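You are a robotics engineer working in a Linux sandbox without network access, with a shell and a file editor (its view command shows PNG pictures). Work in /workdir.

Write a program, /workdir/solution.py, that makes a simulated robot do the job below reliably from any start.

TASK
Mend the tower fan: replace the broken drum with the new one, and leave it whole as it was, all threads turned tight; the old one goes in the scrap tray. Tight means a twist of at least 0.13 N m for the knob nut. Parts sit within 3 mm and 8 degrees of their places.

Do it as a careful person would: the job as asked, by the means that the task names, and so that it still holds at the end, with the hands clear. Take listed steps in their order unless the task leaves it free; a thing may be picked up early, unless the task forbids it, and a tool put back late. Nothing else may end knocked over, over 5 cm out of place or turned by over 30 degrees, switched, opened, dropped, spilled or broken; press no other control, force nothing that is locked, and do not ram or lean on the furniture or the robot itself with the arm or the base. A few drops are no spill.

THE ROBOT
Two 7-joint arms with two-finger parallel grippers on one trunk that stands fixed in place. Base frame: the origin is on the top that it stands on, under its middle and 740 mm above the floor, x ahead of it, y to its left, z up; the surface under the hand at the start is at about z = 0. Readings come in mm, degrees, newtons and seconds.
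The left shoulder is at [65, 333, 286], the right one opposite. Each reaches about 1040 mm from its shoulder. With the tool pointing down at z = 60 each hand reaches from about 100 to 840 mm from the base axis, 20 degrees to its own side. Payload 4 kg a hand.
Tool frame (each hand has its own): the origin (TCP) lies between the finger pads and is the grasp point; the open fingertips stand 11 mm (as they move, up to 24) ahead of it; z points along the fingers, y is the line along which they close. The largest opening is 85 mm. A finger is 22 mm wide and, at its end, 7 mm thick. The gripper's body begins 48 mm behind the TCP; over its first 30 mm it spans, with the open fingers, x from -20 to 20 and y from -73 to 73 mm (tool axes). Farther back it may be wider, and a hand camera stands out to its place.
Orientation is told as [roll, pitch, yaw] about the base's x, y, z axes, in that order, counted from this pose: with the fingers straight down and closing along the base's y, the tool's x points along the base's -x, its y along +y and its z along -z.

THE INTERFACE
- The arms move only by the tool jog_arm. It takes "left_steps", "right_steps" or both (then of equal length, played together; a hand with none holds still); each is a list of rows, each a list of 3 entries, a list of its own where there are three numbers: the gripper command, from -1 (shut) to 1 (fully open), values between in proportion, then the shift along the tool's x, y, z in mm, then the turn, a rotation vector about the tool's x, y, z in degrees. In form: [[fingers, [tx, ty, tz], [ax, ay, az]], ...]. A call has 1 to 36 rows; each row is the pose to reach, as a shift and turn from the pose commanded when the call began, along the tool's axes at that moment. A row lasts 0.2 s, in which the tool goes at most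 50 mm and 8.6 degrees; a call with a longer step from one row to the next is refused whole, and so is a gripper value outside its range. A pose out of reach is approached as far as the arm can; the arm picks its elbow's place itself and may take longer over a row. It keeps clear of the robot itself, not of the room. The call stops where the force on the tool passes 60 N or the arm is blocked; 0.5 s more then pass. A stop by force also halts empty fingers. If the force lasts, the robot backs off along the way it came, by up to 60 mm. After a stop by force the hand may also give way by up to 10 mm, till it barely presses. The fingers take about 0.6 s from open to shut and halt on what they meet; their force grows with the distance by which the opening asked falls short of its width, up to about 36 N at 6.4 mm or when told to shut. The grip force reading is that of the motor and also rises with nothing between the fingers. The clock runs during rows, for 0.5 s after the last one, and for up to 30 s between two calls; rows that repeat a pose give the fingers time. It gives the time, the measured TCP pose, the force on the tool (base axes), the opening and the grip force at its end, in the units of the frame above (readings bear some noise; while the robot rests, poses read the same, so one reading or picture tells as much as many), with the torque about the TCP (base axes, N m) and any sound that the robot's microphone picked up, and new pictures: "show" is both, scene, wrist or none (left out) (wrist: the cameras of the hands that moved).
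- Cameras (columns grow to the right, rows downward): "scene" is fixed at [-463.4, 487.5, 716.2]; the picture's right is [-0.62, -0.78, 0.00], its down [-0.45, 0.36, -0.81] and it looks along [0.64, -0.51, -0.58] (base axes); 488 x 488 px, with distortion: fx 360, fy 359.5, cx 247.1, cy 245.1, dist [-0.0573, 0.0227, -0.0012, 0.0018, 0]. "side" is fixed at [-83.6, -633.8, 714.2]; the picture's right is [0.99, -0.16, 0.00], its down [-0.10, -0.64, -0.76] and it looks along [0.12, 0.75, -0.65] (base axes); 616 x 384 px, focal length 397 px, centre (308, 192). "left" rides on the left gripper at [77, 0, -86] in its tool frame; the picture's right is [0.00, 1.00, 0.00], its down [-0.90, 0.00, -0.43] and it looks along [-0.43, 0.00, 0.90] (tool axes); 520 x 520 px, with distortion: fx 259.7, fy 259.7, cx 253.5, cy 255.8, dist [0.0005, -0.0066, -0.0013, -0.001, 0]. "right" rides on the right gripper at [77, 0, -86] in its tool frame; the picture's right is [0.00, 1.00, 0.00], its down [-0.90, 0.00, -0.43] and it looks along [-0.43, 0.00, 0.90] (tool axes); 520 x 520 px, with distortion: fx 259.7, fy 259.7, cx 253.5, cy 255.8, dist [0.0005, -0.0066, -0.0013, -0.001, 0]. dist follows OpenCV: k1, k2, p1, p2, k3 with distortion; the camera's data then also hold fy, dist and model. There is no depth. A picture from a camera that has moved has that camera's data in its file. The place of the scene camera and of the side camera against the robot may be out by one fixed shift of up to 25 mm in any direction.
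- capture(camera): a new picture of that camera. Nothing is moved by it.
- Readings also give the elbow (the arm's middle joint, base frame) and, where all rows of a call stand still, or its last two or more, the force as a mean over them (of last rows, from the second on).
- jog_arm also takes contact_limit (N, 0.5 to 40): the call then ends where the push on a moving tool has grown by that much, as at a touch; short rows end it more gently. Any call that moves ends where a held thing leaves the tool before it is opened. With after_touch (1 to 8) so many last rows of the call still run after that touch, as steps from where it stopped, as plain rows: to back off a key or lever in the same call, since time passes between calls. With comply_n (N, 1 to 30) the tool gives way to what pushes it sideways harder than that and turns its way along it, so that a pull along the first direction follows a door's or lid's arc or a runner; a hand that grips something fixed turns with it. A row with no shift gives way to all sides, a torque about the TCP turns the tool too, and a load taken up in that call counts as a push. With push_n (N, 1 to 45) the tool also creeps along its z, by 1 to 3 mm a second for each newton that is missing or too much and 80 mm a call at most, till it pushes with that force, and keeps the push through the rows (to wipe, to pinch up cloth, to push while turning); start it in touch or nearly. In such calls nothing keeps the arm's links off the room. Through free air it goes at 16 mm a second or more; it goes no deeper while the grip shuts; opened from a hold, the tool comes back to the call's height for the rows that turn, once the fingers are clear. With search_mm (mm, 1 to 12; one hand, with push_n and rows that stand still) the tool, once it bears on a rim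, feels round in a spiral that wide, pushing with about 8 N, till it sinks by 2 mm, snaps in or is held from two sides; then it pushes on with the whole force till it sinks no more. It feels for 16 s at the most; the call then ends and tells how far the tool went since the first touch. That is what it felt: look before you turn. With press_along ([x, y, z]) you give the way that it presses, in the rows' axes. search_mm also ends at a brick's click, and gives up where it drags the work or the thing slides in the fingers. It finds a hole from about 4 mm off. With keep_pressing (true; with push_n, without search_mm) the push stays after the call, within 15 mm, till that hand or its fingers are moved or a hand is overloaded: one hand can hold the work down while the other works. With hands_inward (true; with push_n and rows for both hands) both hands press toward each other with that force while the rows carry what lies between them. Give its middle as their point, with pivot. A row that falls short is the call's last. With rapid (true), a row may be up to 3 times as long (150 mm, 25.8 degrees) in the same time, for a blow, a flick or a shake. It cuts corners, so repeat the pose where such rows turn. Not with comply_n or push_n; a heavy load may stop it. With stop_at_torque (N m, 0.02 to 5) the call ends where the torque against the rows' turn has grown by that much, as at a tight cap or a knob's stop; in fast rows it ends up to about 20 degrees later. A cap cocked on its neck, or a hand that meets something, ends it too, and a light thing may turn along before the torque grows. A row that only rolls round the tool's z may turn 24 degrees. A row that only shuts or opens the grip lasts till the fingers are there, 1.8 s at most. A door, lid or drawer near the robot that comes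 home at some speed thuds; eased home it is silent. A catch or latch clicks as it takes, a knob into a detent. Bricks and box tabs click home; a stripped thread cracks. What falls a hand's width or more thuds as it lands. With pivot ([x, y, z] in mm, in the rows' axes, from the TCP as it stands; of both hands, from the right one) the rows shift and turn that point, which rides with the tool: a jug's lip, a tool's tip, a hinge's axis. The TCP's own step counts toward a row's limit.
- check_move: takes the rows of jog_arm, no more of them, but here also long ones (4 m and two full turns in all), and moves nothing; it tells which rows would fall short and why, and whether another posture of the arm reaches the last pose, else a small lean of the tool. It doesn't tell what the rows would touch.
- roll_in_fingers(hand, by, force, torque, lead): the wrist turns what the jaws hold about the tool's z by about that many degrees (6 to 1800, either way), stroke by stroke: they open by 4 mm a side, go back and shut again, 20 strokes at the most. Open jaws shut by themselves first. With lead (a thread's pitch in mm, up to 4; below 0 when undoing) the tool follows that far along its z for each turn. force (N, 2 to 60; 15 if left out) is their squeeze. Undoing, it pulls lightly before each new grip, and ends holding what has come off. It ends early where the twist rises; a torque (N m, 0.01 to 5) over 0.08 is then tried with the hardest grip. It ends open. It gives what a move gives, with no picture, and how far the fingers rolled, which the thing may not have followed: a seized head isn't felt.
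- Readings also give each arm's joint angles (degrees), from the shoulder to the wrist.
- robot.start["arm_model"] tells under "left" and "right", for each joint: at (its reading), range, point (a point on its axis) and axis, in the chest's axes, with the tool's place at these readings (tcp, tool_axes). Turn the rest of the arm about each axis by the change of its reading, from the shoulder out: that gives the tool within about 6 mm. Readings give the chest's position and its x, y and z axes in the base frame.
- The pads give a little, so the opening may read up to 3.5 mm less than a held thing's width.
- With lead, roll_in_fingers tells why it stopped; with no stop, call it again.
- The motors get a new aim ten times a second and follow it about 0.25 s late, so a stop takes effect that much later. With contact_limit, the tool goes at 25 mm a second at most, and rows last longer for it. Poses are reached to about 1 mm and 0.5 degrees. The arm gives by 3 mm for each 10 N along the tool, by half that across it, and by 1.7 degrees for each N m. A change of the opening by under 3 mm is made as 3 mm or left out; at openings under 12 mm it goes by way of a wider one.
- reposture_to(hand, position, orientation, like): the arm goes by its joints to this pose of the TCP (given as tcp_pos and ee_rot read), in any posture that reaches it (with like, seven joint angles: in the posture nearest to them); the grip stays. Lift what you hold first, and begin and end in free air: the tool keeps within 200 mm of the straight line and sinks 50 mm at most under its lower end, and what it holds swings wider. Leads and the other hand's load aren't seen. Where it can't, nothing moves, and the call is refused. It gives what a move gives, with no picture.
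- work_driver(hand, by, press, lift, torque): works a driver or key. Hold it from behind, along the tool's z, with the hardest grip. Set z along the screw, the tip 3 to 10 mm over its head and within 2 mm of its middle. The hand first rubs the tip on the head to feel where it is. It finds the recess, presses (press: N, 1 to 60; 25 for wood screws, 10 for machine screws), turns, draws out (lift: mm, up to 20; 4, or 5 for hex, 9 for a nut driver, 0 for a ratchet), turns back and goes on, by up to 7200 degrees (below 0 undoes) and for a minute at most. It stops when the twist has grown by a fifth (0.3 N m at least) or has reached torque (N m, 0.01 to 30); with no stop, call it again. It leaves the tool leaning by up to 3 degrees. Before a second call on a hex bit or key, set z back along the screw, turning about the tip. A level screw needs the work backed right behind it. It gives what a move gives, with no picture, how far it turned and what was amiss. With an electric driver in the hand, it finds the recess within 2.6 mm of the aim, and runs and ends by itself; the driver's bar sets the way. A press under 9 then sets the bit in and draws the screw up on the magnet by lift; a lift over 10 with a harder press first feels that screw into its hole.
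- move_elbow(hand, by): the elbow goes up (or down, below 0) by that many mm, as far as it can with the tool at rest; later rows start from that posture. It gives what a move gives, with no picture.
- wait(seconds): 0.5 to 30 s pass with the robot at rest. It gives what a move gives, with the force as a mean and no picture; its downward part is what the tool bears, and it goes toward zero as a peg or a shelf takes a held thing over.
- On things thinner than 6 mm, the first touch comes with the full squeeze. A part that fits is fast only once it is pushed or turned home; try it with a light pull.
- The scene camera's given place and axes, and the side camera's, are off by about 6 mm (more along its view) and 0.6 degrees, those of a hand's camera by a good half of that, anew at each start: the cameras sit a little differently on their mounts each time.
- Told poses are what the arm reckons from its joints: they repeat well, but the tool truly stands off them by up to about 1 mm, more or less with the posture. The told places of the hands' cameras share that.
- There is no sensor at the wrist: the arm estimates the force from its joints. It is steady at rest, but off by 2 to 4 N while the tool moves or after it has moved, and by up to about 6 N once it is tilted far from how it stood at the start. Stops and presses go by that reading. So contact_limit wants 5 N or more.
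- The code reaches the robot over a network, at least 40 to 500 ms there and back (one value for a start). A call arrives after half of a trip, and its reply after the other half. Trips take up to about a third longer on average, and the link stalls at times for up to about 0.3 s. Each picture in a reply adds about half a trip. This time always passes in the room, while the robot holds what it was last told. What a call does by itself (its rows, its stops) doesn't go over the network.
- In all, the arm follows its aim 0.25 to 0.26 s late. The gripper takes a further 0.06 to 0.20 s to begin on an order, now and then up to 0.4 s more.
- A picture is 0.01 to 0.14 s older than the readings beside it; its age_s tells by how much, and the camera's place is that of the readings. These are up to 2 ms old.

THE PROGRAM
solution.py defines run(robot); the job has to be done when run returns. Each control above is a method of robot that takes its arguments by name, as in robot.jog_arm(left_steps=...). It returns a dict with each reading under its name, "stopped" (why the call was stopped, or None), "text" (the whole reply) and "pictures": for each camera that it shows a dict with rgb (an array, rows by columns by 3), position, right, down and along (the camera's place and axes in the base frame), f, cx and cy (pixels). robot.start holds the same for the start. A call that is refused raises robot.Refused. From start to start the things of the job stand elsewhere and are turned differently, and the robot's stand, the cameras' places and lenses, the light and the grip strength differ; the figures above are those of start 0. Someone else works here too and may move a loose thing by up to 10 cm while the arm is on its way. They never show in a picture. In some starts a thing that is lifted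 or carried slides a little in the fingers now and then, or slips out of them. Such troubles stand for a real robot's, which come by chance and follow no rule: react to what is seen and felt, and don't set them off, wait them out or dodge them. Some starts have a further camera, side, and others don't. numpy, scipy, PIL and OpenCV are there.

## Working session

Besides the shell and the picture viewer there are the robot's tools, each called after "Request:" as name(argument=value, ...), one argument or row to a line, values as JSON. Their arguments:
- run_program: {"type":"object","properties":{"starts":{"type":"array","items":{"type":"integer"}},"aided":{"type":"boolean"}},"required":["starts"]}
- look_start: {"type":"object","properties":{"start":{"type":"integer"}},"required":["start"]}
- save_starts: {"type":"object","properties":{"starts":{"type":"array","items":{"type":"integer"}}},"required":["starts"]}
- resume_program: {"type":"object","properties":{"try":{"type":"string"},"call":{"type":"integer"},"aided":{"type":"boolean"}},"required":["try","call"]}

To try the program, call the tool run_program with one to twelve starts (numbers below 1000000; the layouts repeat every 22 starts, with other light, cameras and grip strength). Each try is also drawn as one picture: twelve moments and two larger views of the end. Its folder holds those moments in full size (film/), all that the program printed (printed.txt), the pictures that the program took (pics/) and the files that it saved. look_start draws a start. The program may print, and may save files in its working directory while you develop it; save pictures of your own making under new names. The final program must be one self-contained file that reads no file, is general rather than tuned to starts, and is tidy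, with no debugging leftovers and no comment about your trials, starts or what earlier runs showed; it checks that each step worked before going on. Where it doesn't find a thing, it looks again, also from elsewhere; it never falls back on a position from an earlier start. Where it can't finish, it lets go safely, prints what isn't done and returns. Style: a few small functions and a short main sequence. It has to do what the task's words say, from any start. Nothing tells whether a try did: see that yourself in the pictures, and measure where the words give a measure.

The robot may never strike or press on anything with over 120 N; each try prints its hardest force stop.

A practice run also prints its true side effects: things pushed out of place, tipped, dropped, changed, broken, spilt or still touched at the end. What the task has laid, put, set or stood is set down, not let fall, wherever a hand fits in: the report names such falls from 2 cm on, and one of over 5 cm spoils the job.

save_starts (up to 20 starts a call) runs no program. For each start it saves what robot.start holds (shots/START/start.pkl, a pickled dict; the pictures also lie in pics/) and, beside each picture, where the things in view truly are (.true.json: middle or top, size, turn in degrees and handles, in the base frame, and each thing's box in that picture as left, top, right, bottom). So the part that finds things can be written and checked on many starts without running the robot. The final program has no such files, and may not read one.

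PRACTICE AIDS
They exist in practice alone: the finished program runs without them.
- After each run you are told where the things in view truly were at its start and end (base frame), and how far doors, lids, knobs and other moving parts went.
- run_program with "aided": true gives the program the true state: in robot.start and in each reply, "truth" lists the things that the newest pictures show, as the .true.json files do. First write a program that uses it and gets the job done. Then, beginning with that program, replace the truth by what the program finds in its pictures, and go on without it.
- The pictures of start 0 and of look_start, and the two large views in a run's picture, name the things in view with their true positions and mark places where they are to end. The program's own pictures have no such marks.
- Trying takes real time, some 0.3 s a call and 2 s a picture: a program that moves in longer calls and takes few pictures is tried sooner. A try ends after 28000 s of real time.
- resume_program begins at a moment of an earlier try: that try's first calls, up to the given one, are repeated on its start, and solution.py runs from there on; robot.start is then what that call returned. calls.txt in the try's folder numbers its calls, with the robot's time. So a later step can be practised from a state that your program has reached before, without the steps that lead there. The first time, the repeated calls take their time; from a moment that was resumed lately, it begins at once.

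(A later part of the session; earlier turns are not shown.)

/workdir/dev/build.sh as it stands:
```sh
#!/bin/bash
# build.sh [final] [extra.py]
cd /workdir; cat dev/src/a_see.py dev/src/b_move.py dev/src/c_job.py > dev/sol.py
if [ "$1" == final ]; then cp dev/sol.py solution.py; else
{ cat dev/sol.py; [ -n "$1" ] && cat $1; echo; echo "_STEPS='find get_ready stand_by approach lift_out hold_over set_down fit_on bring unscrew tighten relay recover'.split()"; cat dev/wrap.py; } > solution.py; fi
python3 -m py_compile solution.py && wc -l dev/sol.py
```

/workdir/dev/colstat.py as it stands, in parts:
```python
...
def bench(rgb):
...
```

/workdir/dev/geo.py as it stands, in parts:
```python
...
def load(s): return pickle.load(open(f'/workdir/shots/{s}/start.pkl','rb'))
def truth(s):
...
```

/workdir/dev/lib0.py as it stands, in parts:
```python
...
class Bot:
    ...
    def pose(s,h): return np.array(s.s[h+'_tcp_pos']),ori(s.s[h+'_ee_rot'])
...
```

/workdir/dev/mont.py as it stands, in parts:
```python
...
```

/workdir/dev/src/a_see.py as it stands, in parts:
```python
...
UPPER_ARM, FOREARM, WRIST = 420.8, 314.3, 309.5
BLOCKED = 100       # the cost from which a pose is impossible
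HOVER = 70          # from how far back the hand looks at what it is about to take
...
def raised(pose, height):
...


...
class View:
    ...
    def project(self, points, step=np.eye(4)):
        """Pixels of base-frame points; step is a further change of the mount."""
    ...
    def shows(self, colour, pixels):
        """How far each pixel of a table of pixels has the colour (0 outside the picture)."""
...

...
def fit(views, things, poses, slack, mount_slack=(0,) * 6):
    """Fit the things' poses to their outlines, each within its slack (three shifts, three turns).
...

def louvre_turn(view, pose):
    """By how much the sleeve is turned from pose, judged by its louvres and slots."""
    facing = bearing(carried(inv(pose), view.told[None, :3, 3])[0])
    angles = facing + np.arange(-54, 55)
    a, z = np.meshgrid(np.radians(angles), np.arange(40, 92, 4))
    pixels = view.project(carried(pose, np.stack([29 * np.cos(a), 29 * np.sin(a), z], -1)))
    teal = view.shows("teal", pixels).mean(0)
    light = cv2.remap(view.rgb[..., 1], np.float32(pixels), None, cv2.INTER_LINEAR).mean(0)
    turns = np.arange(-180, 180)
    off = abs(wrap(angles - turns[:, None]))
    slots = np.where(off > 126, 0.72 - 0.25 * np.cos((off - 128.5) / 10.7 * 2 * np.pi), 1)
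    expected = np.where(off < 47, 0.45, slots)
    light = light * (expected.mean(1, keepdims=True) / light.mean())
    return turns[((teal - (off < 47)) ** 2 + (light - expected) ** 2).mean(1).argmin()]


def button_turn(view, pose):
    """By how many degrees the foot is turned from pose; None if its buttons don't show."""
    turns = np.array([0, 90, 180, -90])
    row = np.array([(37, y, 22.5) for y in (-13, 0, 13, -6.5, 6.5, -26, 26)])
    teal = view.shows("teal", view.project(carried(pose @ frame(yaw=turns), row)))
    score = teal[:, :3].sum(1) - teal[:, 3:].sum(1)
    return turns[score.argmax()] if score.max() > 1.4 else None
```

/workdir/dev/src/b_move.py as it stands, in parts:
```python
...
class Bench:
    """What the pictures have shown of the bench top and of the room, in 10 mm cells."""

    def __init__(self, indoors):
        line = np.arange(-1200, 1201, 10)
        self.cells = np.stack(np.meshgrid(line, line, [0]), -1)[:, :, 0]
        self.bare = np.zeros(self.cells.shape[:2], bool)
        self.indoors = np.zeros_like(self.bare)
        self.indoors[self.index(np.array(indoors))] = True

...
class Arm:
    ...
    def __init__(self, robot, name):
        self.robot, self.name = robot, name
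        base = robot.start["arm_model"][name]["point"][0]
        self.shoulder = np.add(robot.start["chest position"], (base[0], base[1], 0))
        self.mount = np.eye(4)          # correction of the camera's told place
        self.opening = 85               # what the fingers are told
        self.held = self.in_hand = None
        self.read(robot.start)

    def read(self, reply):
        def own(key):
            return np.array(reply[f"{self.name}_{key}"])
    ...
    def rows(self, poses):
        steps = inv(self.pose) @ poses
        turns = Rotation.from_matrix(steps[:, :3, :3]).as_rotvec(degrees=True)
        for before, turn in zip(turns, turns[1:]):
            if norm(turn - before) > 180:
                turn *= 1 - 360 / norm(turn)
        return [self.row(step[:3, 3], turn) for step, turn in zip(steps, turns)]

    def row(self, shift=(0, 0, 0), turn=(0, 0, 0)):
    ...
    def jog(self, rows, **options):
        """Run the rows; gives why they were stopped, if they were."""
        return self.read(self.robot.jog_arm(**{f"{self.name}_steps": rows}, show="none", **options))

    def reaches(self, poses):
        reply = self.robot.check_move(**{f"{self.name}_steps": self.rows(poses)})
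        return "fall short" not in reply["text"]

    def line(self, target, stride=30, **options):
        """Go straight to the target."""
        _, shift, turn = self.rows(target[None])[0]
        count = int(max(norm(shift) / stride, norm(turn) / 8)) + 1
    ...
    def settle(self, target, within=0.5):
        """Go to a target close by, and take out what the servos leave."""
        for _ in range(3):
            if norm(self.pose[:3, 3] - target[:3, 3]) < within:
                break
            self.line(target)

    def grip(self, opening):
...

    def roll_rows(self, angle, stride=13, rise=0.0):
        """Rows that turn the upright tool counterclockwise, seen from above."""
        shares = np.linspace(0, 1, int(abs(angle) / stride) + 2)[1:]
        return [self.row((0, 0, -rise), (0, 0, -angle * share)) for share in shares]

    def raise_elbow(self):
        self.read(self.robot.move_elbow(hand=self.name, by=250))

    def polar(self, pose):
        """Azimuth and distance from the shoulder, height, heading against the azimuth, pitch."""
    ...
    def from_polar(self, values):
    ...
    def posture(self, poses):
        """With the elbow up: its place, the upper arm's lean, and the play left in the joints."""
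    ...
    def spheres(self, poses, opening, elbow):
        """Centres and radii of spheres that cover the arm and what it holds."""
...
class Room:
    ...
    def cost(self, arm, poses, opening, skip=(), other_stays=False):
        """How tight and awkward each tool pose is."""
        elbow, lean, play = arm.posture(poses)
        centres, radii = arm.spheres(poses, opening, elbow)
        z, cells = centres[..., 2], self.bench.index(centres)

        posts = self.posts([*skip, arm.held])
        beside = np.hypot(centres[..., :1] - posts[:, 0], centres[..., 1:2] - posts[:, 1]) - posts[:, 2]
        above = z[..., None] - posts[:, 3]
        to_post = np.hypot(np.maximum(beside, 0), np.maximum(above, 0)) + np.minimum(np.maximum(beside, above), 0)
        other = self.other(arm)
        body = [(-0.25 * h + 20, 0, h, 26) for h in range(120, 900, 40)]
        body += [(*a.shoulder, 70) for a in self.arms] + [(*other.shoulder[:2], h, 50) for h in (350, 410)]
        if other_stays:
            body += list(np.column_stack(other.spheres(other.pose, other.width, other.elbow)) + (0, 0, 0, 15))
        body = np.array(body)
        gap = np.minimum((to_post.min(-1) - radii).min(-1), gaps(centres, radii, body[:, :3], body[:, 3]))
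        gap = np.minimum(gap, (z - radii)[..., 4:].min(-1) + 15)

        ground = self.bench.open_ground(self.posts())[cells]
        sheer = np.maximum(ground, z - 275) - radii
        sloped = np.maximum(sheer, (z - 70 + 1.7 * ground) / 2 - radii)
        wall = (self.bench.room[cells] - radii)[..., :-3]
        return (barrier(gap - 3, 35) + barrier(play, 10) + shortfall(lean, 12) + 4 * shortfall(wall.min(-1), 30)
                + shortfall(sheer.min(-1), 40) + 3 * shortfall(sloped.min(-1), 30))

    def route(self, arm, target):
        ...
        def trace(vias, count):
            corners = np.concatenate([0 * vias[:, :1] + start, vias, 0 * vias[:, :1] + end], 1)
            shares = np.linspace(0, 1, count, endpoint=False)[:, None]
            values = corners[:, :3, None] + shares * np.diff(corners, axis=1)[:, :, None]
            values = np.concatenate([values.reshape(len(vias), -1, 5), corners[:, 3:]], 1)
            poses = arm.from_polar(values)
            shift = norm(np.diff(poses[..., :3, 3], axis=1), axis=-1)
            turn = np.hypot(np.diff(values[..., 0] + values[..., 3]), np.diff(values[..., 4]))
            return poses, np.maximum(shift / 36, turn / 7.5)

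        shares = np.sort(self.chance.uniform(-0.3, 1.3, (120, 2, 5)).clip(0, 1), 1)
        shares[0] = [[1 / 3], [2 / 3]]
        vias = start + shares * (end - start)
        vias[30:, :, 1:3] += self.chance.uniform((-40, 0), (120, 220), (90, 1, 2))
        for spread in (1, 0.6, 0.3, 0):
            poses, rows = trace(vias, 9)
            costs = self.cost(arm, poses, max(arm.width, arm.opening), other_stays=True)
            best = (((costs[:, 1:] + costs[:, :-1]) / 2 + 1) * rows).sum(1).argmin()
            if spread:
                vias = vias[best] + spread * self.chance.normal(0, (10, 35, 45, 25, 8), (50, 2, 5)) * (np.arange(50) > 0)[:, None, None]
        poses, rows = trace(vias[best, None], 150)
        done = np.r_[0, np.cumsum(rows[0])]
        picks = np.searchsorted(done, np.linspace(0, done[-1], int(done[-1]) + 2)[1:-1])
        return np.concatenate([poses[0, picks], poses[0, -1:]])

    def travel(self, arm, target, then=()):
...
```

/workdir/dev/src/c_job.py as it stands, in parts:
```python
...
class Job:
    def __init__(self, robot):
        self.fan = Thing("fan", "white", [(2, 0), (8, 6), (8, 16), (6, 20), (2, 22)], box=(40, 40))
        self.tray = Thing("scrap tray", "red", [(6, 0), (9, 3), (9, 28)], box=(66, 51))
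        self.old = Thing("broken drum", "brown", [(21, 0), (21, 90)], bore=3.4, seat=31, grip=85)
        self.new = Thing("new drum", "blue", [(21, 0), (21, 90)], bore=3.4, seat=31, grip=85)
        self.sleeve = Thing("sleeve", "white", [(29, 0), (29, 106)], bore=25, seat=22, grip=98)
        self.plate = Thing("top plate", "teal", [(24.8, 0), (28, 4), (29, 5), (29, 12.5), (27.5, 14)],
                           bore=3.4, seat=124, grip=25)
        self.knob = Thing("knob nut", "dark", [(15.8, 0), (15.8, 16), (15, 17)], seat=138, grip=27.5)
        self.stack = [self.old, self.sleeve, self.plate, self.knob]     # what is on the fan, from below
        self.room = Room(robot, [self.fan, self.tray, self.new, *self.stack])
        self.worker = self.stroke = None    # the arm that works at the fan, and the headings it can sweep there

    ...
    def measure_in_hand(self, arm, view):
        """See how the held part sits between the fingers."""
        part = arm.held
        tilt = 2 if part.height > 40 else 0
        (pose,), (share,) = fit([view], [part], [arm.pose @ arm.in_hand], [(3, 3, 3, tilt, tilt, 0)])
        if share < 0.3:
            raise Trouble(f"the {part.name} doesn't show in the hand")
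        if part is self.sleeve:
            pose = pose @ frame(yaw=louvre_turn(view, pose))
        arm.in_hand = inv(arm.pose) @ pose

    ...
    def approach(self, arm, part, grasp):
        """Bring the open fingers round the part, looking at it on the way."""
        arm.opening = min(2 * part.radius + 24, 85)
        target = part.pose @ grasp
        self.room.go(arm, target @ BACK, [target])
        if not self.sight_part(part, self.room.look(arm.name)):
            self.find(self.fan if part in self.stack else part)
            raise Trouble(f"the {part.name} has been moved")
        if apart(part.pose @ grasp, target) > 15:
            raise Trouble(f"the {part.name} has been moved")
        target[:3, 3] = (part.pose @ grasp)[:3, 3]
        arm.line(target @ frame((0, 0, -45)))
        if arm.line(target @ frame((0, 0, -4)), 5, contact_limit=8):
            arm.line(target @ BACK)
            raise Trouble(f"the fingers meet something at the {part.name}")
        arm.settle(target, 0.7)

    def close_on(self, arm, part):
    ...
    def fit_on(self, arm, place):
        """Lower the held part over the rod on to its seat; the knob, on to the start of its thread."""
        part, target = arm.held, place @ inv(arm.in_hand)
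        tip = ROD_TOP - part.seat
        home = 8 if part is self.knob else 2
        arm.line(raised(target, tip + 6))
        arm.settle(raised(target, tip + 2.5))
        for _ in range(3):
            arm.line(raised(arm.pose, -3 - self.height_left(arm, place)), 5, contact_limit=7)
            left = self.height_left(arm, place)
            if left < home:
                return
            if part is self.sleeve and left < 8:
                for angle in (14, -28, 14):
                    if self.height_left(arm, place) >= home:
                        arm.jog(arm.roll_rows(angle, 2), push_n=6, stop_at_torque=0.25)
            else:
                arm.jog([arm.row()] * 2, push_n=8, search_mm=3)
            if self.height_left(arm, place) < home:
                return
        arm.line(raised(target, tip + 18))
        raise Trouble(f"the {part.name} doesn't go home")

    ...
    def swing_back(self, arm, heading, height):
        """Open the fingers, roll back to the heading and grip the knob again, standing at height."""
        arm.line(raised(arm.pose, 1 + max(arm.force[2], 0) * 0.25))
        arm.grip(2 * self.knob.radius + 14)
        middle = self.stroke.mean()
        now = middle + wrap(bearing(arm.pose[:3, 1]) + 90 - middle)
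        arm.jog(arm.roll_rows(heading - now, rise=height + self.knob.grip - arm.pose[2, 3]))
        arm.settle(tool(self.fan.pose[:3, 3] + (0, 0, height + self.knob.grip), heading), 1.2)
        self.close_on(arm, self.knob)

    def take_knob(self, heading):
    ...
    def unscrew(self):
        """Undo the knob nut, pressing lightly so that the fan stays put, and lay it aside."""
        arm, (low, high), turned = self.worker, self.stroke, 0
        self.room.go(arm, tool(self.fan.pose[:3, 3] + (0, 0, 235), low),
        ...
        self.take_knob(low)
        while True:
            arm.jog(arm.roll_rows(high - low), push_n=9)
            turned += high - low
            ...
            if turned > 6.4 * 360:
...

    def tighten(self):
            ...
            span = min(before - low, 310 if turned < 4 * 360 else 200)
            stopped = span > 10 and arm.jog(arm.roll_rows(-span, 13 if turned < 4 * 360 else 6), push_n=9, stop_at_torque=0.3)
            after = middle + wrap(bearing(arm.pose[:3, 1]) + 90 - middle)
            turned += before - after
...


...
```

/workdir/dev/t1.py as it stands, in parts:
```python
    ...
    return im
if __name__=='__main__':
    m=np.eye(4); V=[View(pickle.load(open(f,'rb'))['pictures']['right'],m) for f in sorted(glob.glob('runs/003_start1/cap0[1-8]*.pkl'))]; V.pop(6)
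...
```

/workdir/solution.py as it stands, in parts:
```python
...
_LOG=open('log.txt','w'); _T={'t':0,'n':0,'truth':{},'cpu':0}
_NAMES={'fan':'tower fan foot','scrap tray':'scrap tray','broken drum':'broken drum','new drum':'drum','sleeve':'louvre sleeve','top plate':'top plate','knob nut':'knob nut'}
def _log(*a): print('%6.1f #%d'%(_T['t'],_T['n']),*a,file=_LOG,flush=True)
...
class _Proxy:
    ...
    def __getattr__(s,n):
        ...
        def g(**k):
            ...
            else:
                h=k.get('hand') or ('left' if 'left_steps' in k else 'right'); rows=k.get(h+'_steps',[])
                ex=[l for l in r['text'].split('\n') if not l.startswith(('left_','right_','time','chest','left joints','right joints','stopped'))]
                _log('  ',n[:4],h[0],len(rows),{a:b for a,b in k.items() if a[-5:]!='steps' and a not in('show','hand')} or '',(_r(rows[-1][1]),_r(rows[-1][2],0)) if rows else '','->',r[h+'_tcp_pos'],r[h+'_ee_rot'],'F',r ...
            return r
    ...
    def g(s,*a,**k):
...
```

```bash
cd /workdir; cat > dev/fake.py <<'E'
# offline kinematic stand-in for the robot: python3 dev/fake.py [-m] starts...   (uses solution.py = dev build)
import sys,os,time,io,contextlib; sys.path.insert(0,'/workdir/dev'); import geo
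os.environ['OMP_NUM_THREADS']='1'
SRC=open(os.environ.get('SOL','/workdir/solution.py')).read()
def one(s,events=()):
    d=f'/workdir/fake/{s}'; os.makedirs(d,exist_ok=True); os.chdir(d)
    G={}; exec(compile(SRC,'solution.py','exec'),G); np=G['np']; cv2=G['cv2']; cv2.setNumThreads(1)
    frame,tool,nudge,inv,norm,carried,bearing,wrap,Rot=[G[k] for k in 'frame tool nudge inv norm carried bearing wrap Rotation'.split()]
    class Refused(Exception): pass
    class F:
        def __init__(f):
            f.Refused=Refused; f.start=geo.load(s%22); T=geo.truth(s%22); f.t=0; f.rng=np.random.default_rng(s); f.n=0
            j=G['Job'](f); f.j=j; f.arms={a.name:a for a in j.room.arms}
            for a in f.arms.values(): a.aim=a.pose.copy(); a.got=None; a.q7=a.joints[6]
            P=lambda n:frame((*T[n]['centre'][:2],0),T[n]['yaw']-90)
            j.fan.pose=P('tower fan foot'); j.new.pose=P('drum'); j.tray.pose=P('scrap tray')@frame(yaw=90)
            f.stack=[j.old,j.sleeve,j.plate,j.knob]
            for p in f.stack: p.pose=j.fan.pose@frame((0,0,p.seat))
            f.parts=[j.new,*f.stack]; f.turns=0; f.fan0=j.fan.pose.copy()
            f.boxes=[(frame((*t['centre'][:2],0),t['yaw']),np.array(t['size'])) for n,t in T.items() if 'leaflet' in n or 'carton' in n]
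            pts=j.room.bench.cells[np.any([v.shows('green',v.project(j.room.bench.cells))>.8 for v in j.room.first_views],0)&(j.room.bench.room>0)][:,:2]
            f.rect=cv2.minAreaRect(np.float32(pts)); f.rect=(f.rect[0],(f.rect[1][0]-20,f.rect[1][1]-20),f.rect[2]); f.worst={}
            f.cam=inv(f.arms['left'].pose)@G['View'](f.start['pictures']['left']).told; f.events=list(events)
        def reply(f,stopped=None):
            r={'stopped':stopped,'text':'','time':f.t}
            for n,a in f.arms.items():
                e=Rot.from_matrix((a.pose@inv(tool((0,0,0),180)))[:3,:3]).as_euler('xyz',degrees=True)
                h=a.polar(a.pose)[3]*(-1 if n=='left' else 1); a.q7+=wrap(h-a.q7)
                if abs(a.q7)>175: f.note('q7 '+n,175-abs(a.q7))
                el,lean,_=a.posture(a.pose)
                r.update({n+'_tcp_pos':a.pose[:3,3].round(1).tolist(),n+'_ee_rot':e.round(1).tolist(),n+'_force':[0,0,0],n+'_wrist_torque':[0,0,0],n+'_width':round(float(a.width),1),n+'_joint angles':[0,lean,0,0,0,0,a.q7],n+'_elbow':el})
            return r
        def note(f,k,v):
            if v<f.worst.get(k,(25,))[0]: f.worst[k]=(round(float(v)),'#%d'%G['_T']['n'])
        def audit(f,a):
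            el,lean,play=a.posture(a.pose); c,r=a.spheres(a.pose,a.width,el); f.note('play',play+20)
            for P,sz in f.boxes:
                l=carried(inv(P),c)-(0,0,sz[2]/2); q=abs(l)-sz/2
                if sz[2]>200: q[:,1]=abs(l[:,1])-sz[1]/2*np.clip(.5-l[:,2]/sz[2],0,1)
                f.note('leaflet' if sz[2]>200 else 'carton',(norm(np.maximum(q,0),axis=1)-r).min())
            o=f.arms['left' if a.name=='right' else 'right']; f.note('arms',G['gaps'](c,r,*o.spheres(o.pose,o.width,o.posture(o.pose)[0])))
            f.note('edge',min(cv2.pointPolygonTest(cv2.boxPoints(f.rect),(float(x),float(y)),True)-q for (x,y,z),q in zip(c[:-3],r))+50)
            for p in f.parts:
                if p is not a.got and norm(p.pose[:2,3]-a.pose[:2,3])>p.radius*.6+(0 if abs(a.pose[2,2])>.99 else 60) and abs(p.pose[2,2])>.9:
                    l=carried(inv(p.pose),c); f.note('hit',(np.hypot(np.maximum(norm(l[:,:2],axis=1)-p.radius,0),np.maximum(l[:,2]-p.height,0))-r).min()+20)
        def floor(f,p):
            j=f.j
            if norm(p.pose[:2,3]-j.fan.pose[:2,3])<8: return p.seat+(6 if p is j.knob else 0) if norm(p.pose[:2,3]-j.fan.pose[:2,3])<2.5 else 148
            return 4 if (abs((inv(j.tray.pose)@p.pose)[:2,3])<(75,60)).all() else 0
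        def move_thing(f,p,d,yaw=0):
            M=frame(d)@frame(p.pose[:3,3])@frame(yaw=yaw)@frame(-p.pose[:3,3])
            for q in [p]+(f.stack if p is f.j.fan else []): q.pose=M@q.pose
        def jog_arm(f,show=None,**k):
            for e in f.events[:]:
                if e(f,k): f.events.remove(e)
            n='left' if 'left_steps' in k else 'right'; a=f.arms[n]; rows=k[n+'_steps']; j=f.j
            if not 1<=len(rows)<=36: raise Refused('count')
            S=[np.eye(4)]+[nudge(np.r_[r[1],r[2]]) for r in rows]
            for i in range(len(rows)):
                D=inv(S[i])@S[i+1]; rv=Rot.from_matrix(D[:3,:3]).as_rotvec(degrees=True); dv=np.subtract(rows[i][2],rows[i-1][2] if i else 0)
                if norm(D[:3,3])>50 or norm(dv)>(24 if norm(D[:3,3])<1.2 and norm(rv[:2])<.3 else 8.6) or abs(rows[i][0])>1: raise Refused('row %d steps %s %s %s'%(i+1,D[:3,3].round(1),rv.round(1),dv.round(1)))
            A=a.pose.copy(); stop=None; f.t+=.7+.2*len(rows)
            for r,s_ in zip(rows,S[1:]):
                before=a.pose; a.pose=A@s_; want=(r[0]+1)*42.5
                if a.got and want>a.width+2:
                    p=a.got; a.got=a.held=None
                    if not(p is j.knob and p in f.stack):
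                        low=carried(p.pose,p.points)[:,2].min(); f.note('fall',25-(low-f.floor(p))*2); p.pose[2,3]-=low-f.floor(p)
                        if norm(p.pose[:2,3]-j.fan.pose[:2,3])<8: f.stack.append(p)
                if not a.got:
                    a.width=want
                    for p in sorted(f.parts,key=lambda p:p not in f.stack[-1:]):
                        l=(inv(p.pose)@a.pose)[:3,3]
                        if want<2*p.radius and abs((inv(a.pose)@p.pose@(0,0,np.clip(l[2],0,p.height),1))[[0,1]]).max()<12 and -20<l[2]<p.height+18 and norm(l[:2])<35 and p not in f.stack[:-1]:
                            a.got=a.held=p; a.width=2*p.radius-.5; p.pose=frame(-a.pose[:3,1]*(inv(a.pose)@p.pose@(0,0,np.clip(l[2],0,p.height),1))[1])@p.pose; a.in_hand=inv(a.pose)@p.pose; break
                p=a.got
                if p:
                    dy=wrap(bearing(a.pose[:3,1])-bearing(before[:3,1])); new=a.pose@a.in_hand
                    if p is j.knob and p in f.stack:
                        f.turns=min(f.turns+dy,2200); p.pose=j.fan.pose@frame((0,0,138+min(f.turns/360,6)))
                        if f.turns<-10 and k.get('stop_at_torque'): f.turns-=dy; a.pose=before; stop='torque'; break
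                        if f.turns>2100 and new[2,3]>148: f.stack.remove(p); p.pose=new
                        elif new[2,3]>148: f.note('fan lifted',148-new[2,3])
                    else:
                        if p in f.stack: f.stack.remove(p)
                        p.pose=new; under=f.floor(p)-carried(new,p.points)[:,2].min()
                        if under>0:
                            a.pose=frame((0,0,under))@a.pose; p.pose=a.pose@a.in_hand
                            if p is j.knob and f.floor(p)==144: f.stack.append(p); f.turns=2150
                            if k.get('contact_limit') and under>1: stop='contact'; break
                            if under>6: f.note('pressed',-under)
                f.audit(a)
            if 'search_mm' in k and a.got and norm(a.got.pose[:2,3]-j.fan.pose[:2,3])<6:
                a.pose=frame(j.fan.pose[:3,3]+(0,0,a.got.seat+6*(a.got is j.knob))-a.got.pose[:3,3])@a.pose; a.got.pose=a.pose@a.in_hand; f.note('searched',0)
            return f.reply(stop)
        def check_move(f,**k):
            n='left' if 'left_steps' in k else 'right'; a=f.arms[n]
            play=a.posture(np.array([a.pose@nudge(np.r_[r[1],r[2]]) for r in k[n+'_steps']]))[2]
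            return {'text':'would fall short' if play.min()<-3 else 'ok','stopped':None}
        def move_elbow(f,**k): return f.reply()
        def wait(f,**k): return f.reply()
        def capture(f,camera):
            p=dict(f.start['pictures'][camera]); j=f.j
            if camera in f.arms:
                C=f.arms[camera].pose@f.cam; p.update(position=C[:3,3],right=C[:3,0],down=C[:3,1],along=C[:3,2],dist=np.zeros(5))
            v=G['View'](p); C=v.told; H,W=p['rgb'].shape[:2]
            u,w=np.meshgrid((np.arange(W)-p['cx'])/p['f'],(np.arange(H)-p['cy'])/p['f']); ray=np.dstack([u,w,u*0+1])@C[:3,:3].T
            X=C[:2,3]+ray[...,:2]*(C[2,3]/np.maximum(-ray[...,2:],1e-3)); (cx,cy),(a,b),t=f.rect; t=np.radians(t); X=(X-(cx,cy))@np.array([[np.cos(t),-np.sin(t)],[np.sin(t),np.cos(t)]])
            im=np.where((abs(X)<(a/2,b/2)).all(-1)[...,None],(52,96,76),(150,140,130)).astype('u1')
            col={'white':(215,215,210),'red':(200,50,40),'brown':(130,90,40),'blue':(50,110,220),'teal':(30,120,135),'dark':(55,55,58),'x':(170,150,120)}
            items=[(t.pose,t.points,t.colour,t.bore) for t in [j.fan,j.tray,*f.parts]]
            for P,sz in f.boxes: items.append((P,np.array([(x*sz[0]/2,y*sz[1]/2*(1 if z==0 or sz[2]<200 else 0),z*sz[2]) for x in(-1,1) for y in(-1,1) for z in(0,1)]),'x',None))
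            for x,y,r,h in [(0,0,51,45),(-20,0,40,104),(60,330,48,250),(60,-330,48,250)]: items.append((frame((x,y,0)),G['lathe']([(r,0),(r,h)]),'x',None))
            def order(it): W_=carried(it[0],it[1]); return (W_[:,2].max()>60,-round(norm(W_[:,:2].mean(0)-C[:2,3])/40),W_[:,2].max())
            for P,pts,c,bore in sorted(items,key=order):
                for q,cc in((pts,col[c]),(bore,tuple(int(x*.5) for x in col[c]))):
                    if q is not None and (carried(inv(C)@P,q)[:,2]>15).any(): cv2.fillConvexPoly(im,cv2.convexHull(np.int32(v.project(carried(P,q))*16)),cc,cv2.LINE_8,4)
            p['rgb']=np.clip(im+f.rng.normal(0,2,im.shape),0,255).astype('u1'); cv2.imwrite('%03d.png'%(G['_T']['n']+1),p['rgb'][...,::-1]) if os.environ.get('PICS') else 0
            return {'pictures':{camera:p},'stopped':None,'text':''}
    f=F(); G['louvre_turn']=lambda v,P:bearing((inv(P)@f.j.sleeve.pose)[:3,0]); G['button_turn']=lambda v,P:90*round(bearing((inv(P)@f.j.fan.pose)[:3,0])/90)
    o=io.StringIO(); t=time.time()
    with contextlib.redirect_stdout(o): G['run'](f)
    j=f.j; ok=f.stack==[j.new,j.sleeve,j.plate,j.knob] and f.turns<=0 and f.floor(j.old)==4 and abs(bearing((inv(j.fan.pose)@j.sleeve.pose)[:3,0]))<6 and not any(a.got for a in f.arms.values())
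    log=open('log.txt').read()
    return '%d %s t%.0f cpu%.0f lifts %d %s %s'%(s,'OK' if ok else 'FAIL',f.t,time.time()-t,log.count('> lift_out'),f.worst,o.getvalue()[-400:].replace('\n',' | '))
def job(s):
    ev=()
    if os.environ.get('EV'): g={}; exec(open('/workdir/dev/events.py').read(),g); ev=g[os.environ['EV']](s)
    return one(s,ev)
if __name__=='__main__':
    from multiprocessing import Pool
    with Pool(2) as P:
        for r in P.imap(job,list(map(int,sys.argv[1:]))): print(r,flush=True)
E
python3 - <<'E'
p='dev/src/b_move.py'; s=open(p).read()
s=s.replace("""        self.read(robot.start)

""","""        self.read(robot.start)
        self.aim = self.pose            # the pose last commanded, from which rows count

""")
s=s.replace("""        steps = inv(self.pose) @ poses
""","""        steps = inv(self.aim) @ poses
""")
s=s.replace("""        \"\"\"Run the rows; gives why they were stopped, if they were.\"\"\"
        return self.read(self.robot.jog_arm(**{f"{self.name}_steps": rows}, show="none", **options))
""","""        \"\"\"Run the rows; gives why they were stopped, if they were.\"\"\"
        stopped = self.read(self.robot.jog_arm(**{f"{self.name}_steps": rows}, show="none", **options))
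        self.aim = self.aim @ nudge(np.r_[rows[-1][1], rows[-1][2]])
        _, shift, turn = self.rows(self.pose[None])[0]
        if stopped or "push_n" in options:
            self.aim = self.pose @ frame((0, 0, 0 if stopped else GIVE * options["push_n"]))
        else:       # a small miss is the servos' play, a large one an error of the reckoning
            self.aim = self.aim @ nudge(np.r_[shift, turn] * np.clip(max(norm(shift) / 2.5, norm(turn) / 1.5), 0.25, 1))
        return stopped
""")
s=s.replace("""        for _ in range(3):
            if norm(self.pose[:3, 3] - target[:3, 3]) < within:
                break
            self.line(target)
""","""        for _ in range(3):
            self.line(target)
            if norm(self.pose[:3, 3] - target[:3, 3]) < within:
                break
""")
s=s.replace("""    def roll_rows(self, angle, stride=13, rise=0.0):
        \"\"\"Rows that turn the upright tool counterclockwise, seen from above.\"\"\"
        shares = np.linspace(0, 1, int(abs(angle) / stride) + 2)[1:]
        return [self.row((0, 0, -rise), (0, 0, -angle * share)) for share in shares]
""","""    def roll(self, angle, stride=13, **options):
        \"\"\"Turn the upright tool counterclockwise, seen from above.\"\"\"
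        shares = np.linspace(0, 1, int(abs(angle) / stride) + 2)[1:]
        return self.jog([self.row(turn=(0, 0, -angle * share)) for share in shares], **options)
""")
s=s.replace("""        self.read(self.robot.move_elbow(hand=self.name, by=250))
""","""        self.read(self.robot.move_elbow(hand=self.name, by=250))
        self.aim = self.pose
""")
s=s.replace("(z - radii)[..., 4:].min(-1) + 15)","(z - radii)[..., 4:12].min(-1) + 15)")
open(p,'w').write(s)
p='dev/src/a_see.py'; s=open(p).read()
s=s.replace("BLOCKED = 100 ","GIVE = 0.55         # how far the aim lies beyond the tool for each newton of push\nBLOCKED = 100 ")
open(p,'w').write(s)
p='dev/src/c_job.py'; s=open(p).read()
s=s.replace("arm.jog(arm.roll_rows(angle, 2), push_n=6, stop_at_torque=0.25)","arm.roll(angle, 2, push_n=6, stop_at_torque=0.25)")
s=s.replace("""        arm.line(raised(arm.pose, 1 + max(arm.force[2], 0) * 0.25))
        arm.grip(2 * self.knob.radius + 14)
        middle = self.stroke.mean()
        now = middle + wrap(bearing(arm.pose[:3, 1]) + 90 - middle)
        arm.jog(arm.roll_rows(heading - now, rise=height + self.knob.grip - arm.pose[2, 3]))
        arm.settle(tool(self.fan.pose[:3, 3] + (0, 0, height + self.knob.grip), heading), 1.2)
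        self.close_on(arm, self.knob)
""","""        arm.line(raised(arm.pose, 1))
        arm.grip(2 * self.knob.radius + 14)
        arm.roll(heading - self.heading())
        arm.settle(tool(self.fan.pose[:3, 3] + (0, 0, height + self.knob.grip), heading), 1.2)
        self.close_on(arm, self.knob)

    def heading(self):
        \"\"\"The worker's heading, counted as its stroke is.\"\"\"
        return self.stroke.mean() + wrap(bearing(self.worker.pose[:3, 1]) + 90 - self.stroke.mean())
""")
s=s.replace("arm.jog(arm.roll_rows(high - low), push_n=9)","arm.roll(high - low, push_n=9)")
s=s.replace("""            middle = self.stroke.mean()
            before = middle + wrap(bearing(arm.pose[:3, 1]) + 90 - middle)
""","""            before = self.heading()
""")
s=s.replace("arm.jog(arm.roll_rows(-span, 13 if turned < 4 * 360 else 6), push_n=9, stop_at_torque=0.3)","arm.roll(-span, 13 if turned < 4 * 360 else 6, push_n=9, stop_at_torque=0.3)")
s=s.replace("after = middle + wrap(bearing(arm.pose[:3, 1]) + 90 - middle)","after = self.heading()")
s=s.replace("""        (pose,), (share,) = fit([view], [part], [arm.pose @ arm.in_hand], [(3, 3, 3, tilt, tilt, 0)])
""","""        before = arm.pose @ arm.in_hand
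        for depth in (0, 3):
            (pose,), (share,) = fit([view], [part], [before], [(3, 3, depth, tilt, tilt, 0)])
            if share > 0.3 and norm((pose - before) @ (0, 0, part.height, 1)) < 2:
                break
""")
open(p,'w').write(s)
E
dev/build.sh; time python3 dev/fake.py 1 3 0 13
```

```text
1005 dev/sol.py
1 FAIL t139 cpu12 lifts 1 {'play': (20, '#0'), 'q7 right': (-30, '#79'), 'fan lifted': (0, '#65'), 'fall': (15, '#72')} Not done: the right hand finds no way | 
3 FAIL t0 cpu1 lifts 0 {} ),dv.round(1))) |                                                                                                                  ^^^^^^^^^^^^^^^^^^^^^^^^^^^^^^^^^^^^^^^^^^^^^^^^^^^^^^^^^^^^^^^^^^^^^^^^^^^^^^^^^^^^^ | one.<locals>.Refused: row 4 steps [-2.1 -6.4 -3.6] [ 0.  -0.  -9.1] [ 0.  -0.  -9.1] |  | 
0 FAIL t139 cpu13 lifts 1 {'play': (12, '#0'), 'q7 left': (-1, '#3'), 'q7 right': (-30, '#79'), 'fan lifted': (0, '#65'), 'fall': (15, '#72')} Not done: the right hand finds no way | 
13 FAIL t142 cpu12 lifts 1 {'q7 left': (-30, '#80'), 'fan lifted': (0, '#66'), 'fall': (15, '#73')} Not done: the left hand finds no way | 
real	0m25.426s
user	0m27.536s
sys	0m12.286s
```

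```bash
cd /workdir; tail -22 fake/1/log.txt | cut -c1-220; head -8 fake/3/log.txt | cut -c1-200
```

```text
 117.5 #70    jog_ r 1  ([0.0, 0.0, 0.0], [0.0, 0.0, 0.0]) -> [254.0, 89.1, 170.7] [0.0, 0.0, 90.2] F [0, 0, 0] Tz 0 w 31.1 q [0, 29, 0, 0, 0, 0, -155]  ['']
 123.0 #71    jog_ r 24 {'push_n': 9} ([0.0, 0.0, 0.0], [0.0, 0.0, -310.0]) -> [254.0, 89.1, 170.7] [0.0, 0.0, 40.2] F [0, 0, 0] Tz 0 w 31.1 q [0, 29, 0, 0, 0, 0, -205]  ['']
 123.9 #72    jog_ r 1  ([-0.0, 0.0, -5.9], [0.0, 0.0, -0.0]) -> [254.0, 89.1, 176.6] [0.0, 0.0, 40.2] F [0, 0, 0] Tz 0 w 31.1 q [0, 28, 0, 0, 0, 0, -205]  ['']
 124.8 #73    jog_ r 1  ([0.0, 0.0, 0.0], [0.0, 0.0, 0.0]) -> [254.0, 89.1, 176.6] [0.0, 0.0, 40.2] F [0, 0, 0] Tz 0 w 45.6 q [0, 28, 0, 0, 0, 0, -205]  ['']
 130.3 #74    jog_ r 24  ([0.0, 0.0, 0.0], [0.0, 0.0, 310.0]) -> [254.0, 89.1, 176.6] [0.0, 0.0, 90.1] F [0, 0, 0] Tz 0 w 45.6 q [0, 28, 0, 0, 0, 0, -155]  ['']
 131.2 #75    jog_ r 1  ([0.1, -0.0, 5.1], [0.0, 0.0, -0.0]) -> [254.0, 89.0, 171.5] [0.0, 0.0, 90.1] F [0, 0, 0] Tz 0 w 45.6 q [0, 28, 0, 0, 0, 0, -155]  ['']
 132.1 #76    jog_ r 1  ([0.0, 0.0, 0.0], [0.0, 0.0, 0.0]) -> [254.0, 89.0, 171.5] [0.0, 0.0, 90.1] F [0, 0, 0] Tz 0 w 31.1 q [0, 28, 0, 0, 0, 0, -155]  ['']
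 137.6 #77    jog_ r 24 {'push_n': 9} ([0.0, 0.0, 0.0], [0.0, 0.0, -310.0]) -> [254.0, 89.0, 171.5] [0.0, 0.0, 40.1] F [0, 0, 0] Tz 0 w 31.1 q [0, 28, 0, 0, 0, 0, -205]  ['']
 137.6 #77 > lift_out right knob nut
 138.9 #78    jog_ r 3  ([0.0, 0.0, -32.9], [0.0, 0.0, -0.0]) -> [254.0, 89.0, 204.5] [0.0, 0.0, 40.1] F [0, 0, 0] Tz 0 w 31.1 q [0, 26, 0, 0, 0, 0, -205]  ['']
 138.9 #79    capture right
 138.9 #79    fit [('knob nut', '[253.6, 88.6, 177.0] y96.0 t0.0', 0.65)]
 138.9 #79 = measure_in_hand knob nut [253.6, 88.6, 177.0] y96.0 t0.0 inhand [0.6, -0.1, 27.5] y124.1 t0.0  cpu 0.0
 138.9 #79 > hold_over right on_bench
 138.9 #79 = route right 52 rows to [71.0, 587.0, 78.0, 153.0, 0.0] maxcost 122.8 cpu 0.3
 138.9 #79 = route right 52 rows to [71.0, 587.0, 78.0, 153.0, 0.0] maxcost 127.4 cpu 0.3
 138.9 #80    move r 0 {'by': 250}  -> [254.0, 89.0, 204.5] [0.0, 0.0, 40.1] F [0, 0, 0] Tz 0 w 31.1 q [0, 26, 0, 0, 0, 0, -205]  ['']
 138.9 #80 = route right 52 rows to [71.0, 587.0, 78.0, 153.0, 0.0] maxcost 130.7 cpu 0.3
 138.9 #80 = route right 50 rows to [71.0, 587.0, 78.0, 153.0, 0.0] maxcost 128.9 cpu 0.3
 138.9 #80 ! TROUBLE in hold_over the right hand finds no way
 138.9 #80 ! TROUBLE in unscrew the right hand finds no way
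 138.9 #80 END real 12 cpu 13
   0.0 #0 > get_ready left
   0.0 #0 > get_ready right
   0.0 #0 > find scrap tray 
   0.0 #0 = route right 43 rows to [-17.0, 378.0, 320.0, 157.0, 0.0] maxcost 0.2 cpu 0.3
   0.0 #1 Traceback (most recent call last):
  File "solution.py", line 1062, in run
    try: _run(_Proxy(robot))
         ~~~~^^^^^^^^^^^^^^^
```

```bash
cd /workdir; python3 - <<'E'
p='dev/src/b_move.py'; s=open(p).read()
s=s.replace("""            return poses, np.maximum(shift / 36, turn / 7.5)
""","""            return values, np.maximum(shift / 36, turn / 7.5)
""")
s=s.replace("""            poses, rows = trace(vias, 9)
            costs = self.cost(arm, poses, max(arm.width, arm.opening), other_stays=True)
""","""            values, rows = trace(vias, 9)
            costs = self.cost(arm, arm.from_polar(values), max(arm.width, arm.opening), other_stays=True)
""")
s=s.replace("""        poses, rows = trace(vias[best, None], 150)
        done = np.r_[0, np.cumsum(rows[0])]
        picks = np.searchsorted(done, np.linspace(0, done[-1], int(done[-1]) + 2)[1:-1])
        return np.concatenate([poses[0, picks], poses[0, -1:]])
""","""        (values,), (rows,) = trace(vias[best, None], 30)
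        done = np.r_[0, np.cumsum(rows)]
        stops = np.linspace(0, done[-1], int(done[-1]) + 2)[1:]
        return arm.from_polar(np.stack([np.interp(stops, done, column) for column in values.T], 1))
""")
open(p,'w').write(s)
p='dev/fake.py'; s=open(p).read()
s=s.replace("""                h=a.polar(a.pose)[3]*(-1 if n=='left' else 1); a.q7+=wrap(h-a.q7)
                if abs(a.q7)>175: f.note('q7 '+n,175-abs(a.q7))
""","")
s=s.replace("""        def audit(f,a):
""","""        def audit(f,a):
            h=a.polar(a.pose)[3]*(-1 if a.name=='left' else 1); a.q7+=wrap(h-a.q7)
            if abs(a.q7)>185: f.note('q7 '+a.name,185-abs(a.q7))
""")
s=s.replace("A=a.pose.copy(); stop=None","A=a.aim.copy(); stop=None")
s=s.replace("before=a.pose; a.pose=A@s_; want","before=a.pose; a.pose=A@s_\n                if 'push_n' in k: a.pose[2,3]=before[2,3]\n                want")
s=s.replace("            return f.reply(stop)","            a.aim=a.pose.copy() if stop else a.pose@frame((0,0,.55*k['push_n'])) if 'push_n' in k else A@S[-1]\n            return f.reply(stop)")
s=s.replace("a.posture(np.array([a.pose@nudge","a.posture(np.array([a.aim@nudge")
open(p,'w').write(s)
E
dev/build.sh; time python3 dev/fake.py 1 3 0 13
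```

```text
1005 dev/sol.py
1 FAIL t155 cpu12 lifts 2 {'play': (20, '#0')} Not done: the top plate doesn't show in the hand | 
3 FAIL t175 cpu11 lifts 2 {} Not done: the top plate doesn't show in the hand | 
0 FAIL t155 cpu12 lifts 2 {'play': (12, '#0'), 'fall': (25, '#84')} Not done: the top plate doesn't show in the hand | 
13 FAIL t157 cpu11 lifts 2 {} Not done: the top plate doesn't show in the hand | 
real	0m24.094s
user	0m34.395s
sys	0m12.377s
```

```bash
cd /workdir; PICS=1 python3 dev/fake.py 1; tail -8 fake/1/log.txt | cut -c1-220; python3 dev/mont.py pics/m.png 3 0.7 - $(ls fake/1/*.png | tail -3)
```

```text
1 FAIL t155 cpu13 lifts 2 {'play': (20, '#0')} Not done: the top plate doesn't show in the hand | 
 154.6 #95    jog_ r 3  ([0.0, -0.0, -42.0], [0.0, 0.0, -0.0]) -> [254.0, 89.0, 191.0] [0.0, 0.0, 36.0] F [0, 0, 0] Tz 0 w 57.5 q [0, 27, 0, 0, 0, 0, 151]  ['']
 154.6 #96    capture right
 154.6 #96    fit [('top plate', '[253.5, 88.1, 166.0] y95.9 t0.0', 0.03)]
 154.6 #96    fit [('top plate', '[253.5, 88.5, 165.7] y95.9 t0.0', 0.03)]
 154.6 #96 ! TROUBLE in measure_in_hand the top plate doesn't show in the hand
 154.6 #96 ! TROUBLE in lift_out the top plate doesn't show in the hand
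 154.6 #96 ! TROUBLE in bring the top plate doesn't show in the hand
 154.6 #96 END real 13 cpu 14
```

View /workdir/pics/m.png

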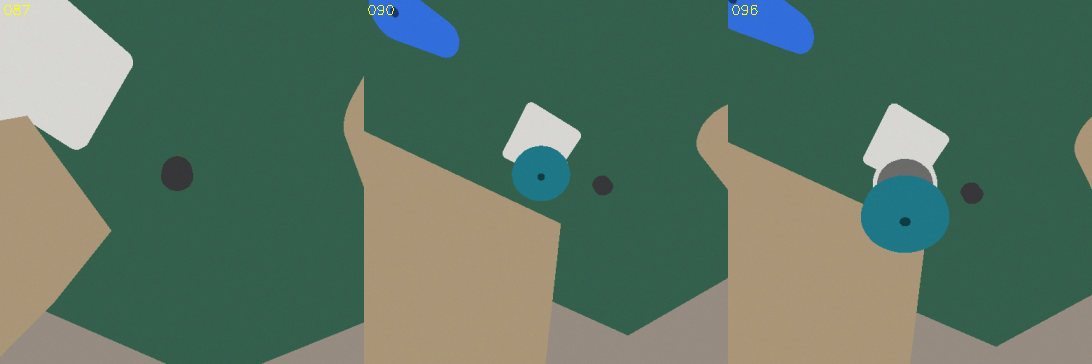

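```bash
cd /workdir; sed -i 's/(30,120,135)/(45,125,110)/' dev/fake.py; time python3 dev/fake.py $(seq 0 21)
```

```text
0 FAIL t295 cpu41 lifts 9 {'play': (12, '#0'), 'fall': (25, '#188'), 'searched': (0, '#206')} Not done: the right hand finds no way | 
1 FAIL t290 cpu39 lifts 8 {'play': (20, '#0'), 'fall': (25, '#180'), 'searched': (0, '#200')} Not done: the right hand finds no way | 
2 FAIL t295 cpu41 lifts 8 {'fall': (25, '#117'), 'searched': (0, '#192')} Not done: the right hand finds no way | 
3 FAIL t304 cpu45 lifts 8 {'fall': (25, '#119'), 'leaflet': (-2, '#154'), 'searched': (0, '#195')} Not done: the left hand finds no way | 
4 FAIL t281 cpu35 lifts 8 {'fall': (25, '#171'), 'edge': (18, '#95'), 'searched': (0, '#189')} Not done: the left hand finds no way | 
5 FAIL t301 cpu35 lifts 8 {'fall': (25, '#176')} Not done: the right hand finds no way | 
6 FAIL t183 cpu22 lifts 3 {'edge': (-39, '#0'), 'play': (15, '#2')} Not done: the right hand finds no way | 
7 FAIL t30 cpu7 lifts 0 {} Not done: the scrap tray is not to be found | 
8 FAIL t296 cpu34 lifts 7 {'edge': (18, '#18'), 'fall': (25, '#218')} Not done: the right hand finds no way | 
9 FAIL t275 cpu37 lifts 7 {'edge': (-41, '#13'), 'fall': (25, '#176'), 'searched': (0, '#194')} Not done: the right hand finds no way | 
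10 FAIL t341 cpu50 lifts 9 {'fall': (25, '#227'), 'searched': (0, '#245')} Not done: the left hand finds no way | 
11 FAIL t212 cpu35 lifts 4 {'fall': (25, '#130')} Not done: the left hand finds no way | 
12 FAIL t295 cpu45 lifts 8 {'fall': (25, '#112'), 'play': (24, '#172'), 'searched': (0, '#217')} Not done: the right hand finds no way | 
13 FAIL t293 cpu43 lifts 8 {'fall': (25, '#119'), 'searched': (0, '#196')} Not done: the left hand finds no way | 
14 FAIL t288 cpu39 lifts 8 {'fall': (25, '#155'), 'searched': (0, '#193')} Not done: the left hand finds no way | 
15 FAIL t273 cpu38 lifts 8 {'play': (20, '#0'), 'fall': (25, '#192')} Not done: the right hand finds no way | 
16 FAIL t248 cpu33 lifts 7 {'play': (21, '#0'), 'fall': (25, '#153'), 'searched': (0, '#171')} Not done: the right hand finds no way | 
17 FAIL t324 cpu49 lifts 9 {'play': (11, '#0'), 'fall': (25, '#154'), 'searched': (0, '#246')} Not done: the right hand finds no way | 
18 FAIL t305 cpu54 lifts 8 {} Not done: the right hand finds no way | 
19 FAIL t259 cpu48 lifts 7 {'fall': (25, '#83'), 'searched': (0, '#170')} Not done: the right hand finds no way | 
20 FAIL t317 cpu44 lifts 8 {'fall': (25, '#246')} Not done: the right hand finds no way | 
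21 FAIL t11 cpu11 lifts 0 {} Not done: the right hand finds no way | 
real	7m8.085s
user	8m51.477s
sys	4m34.247s
```

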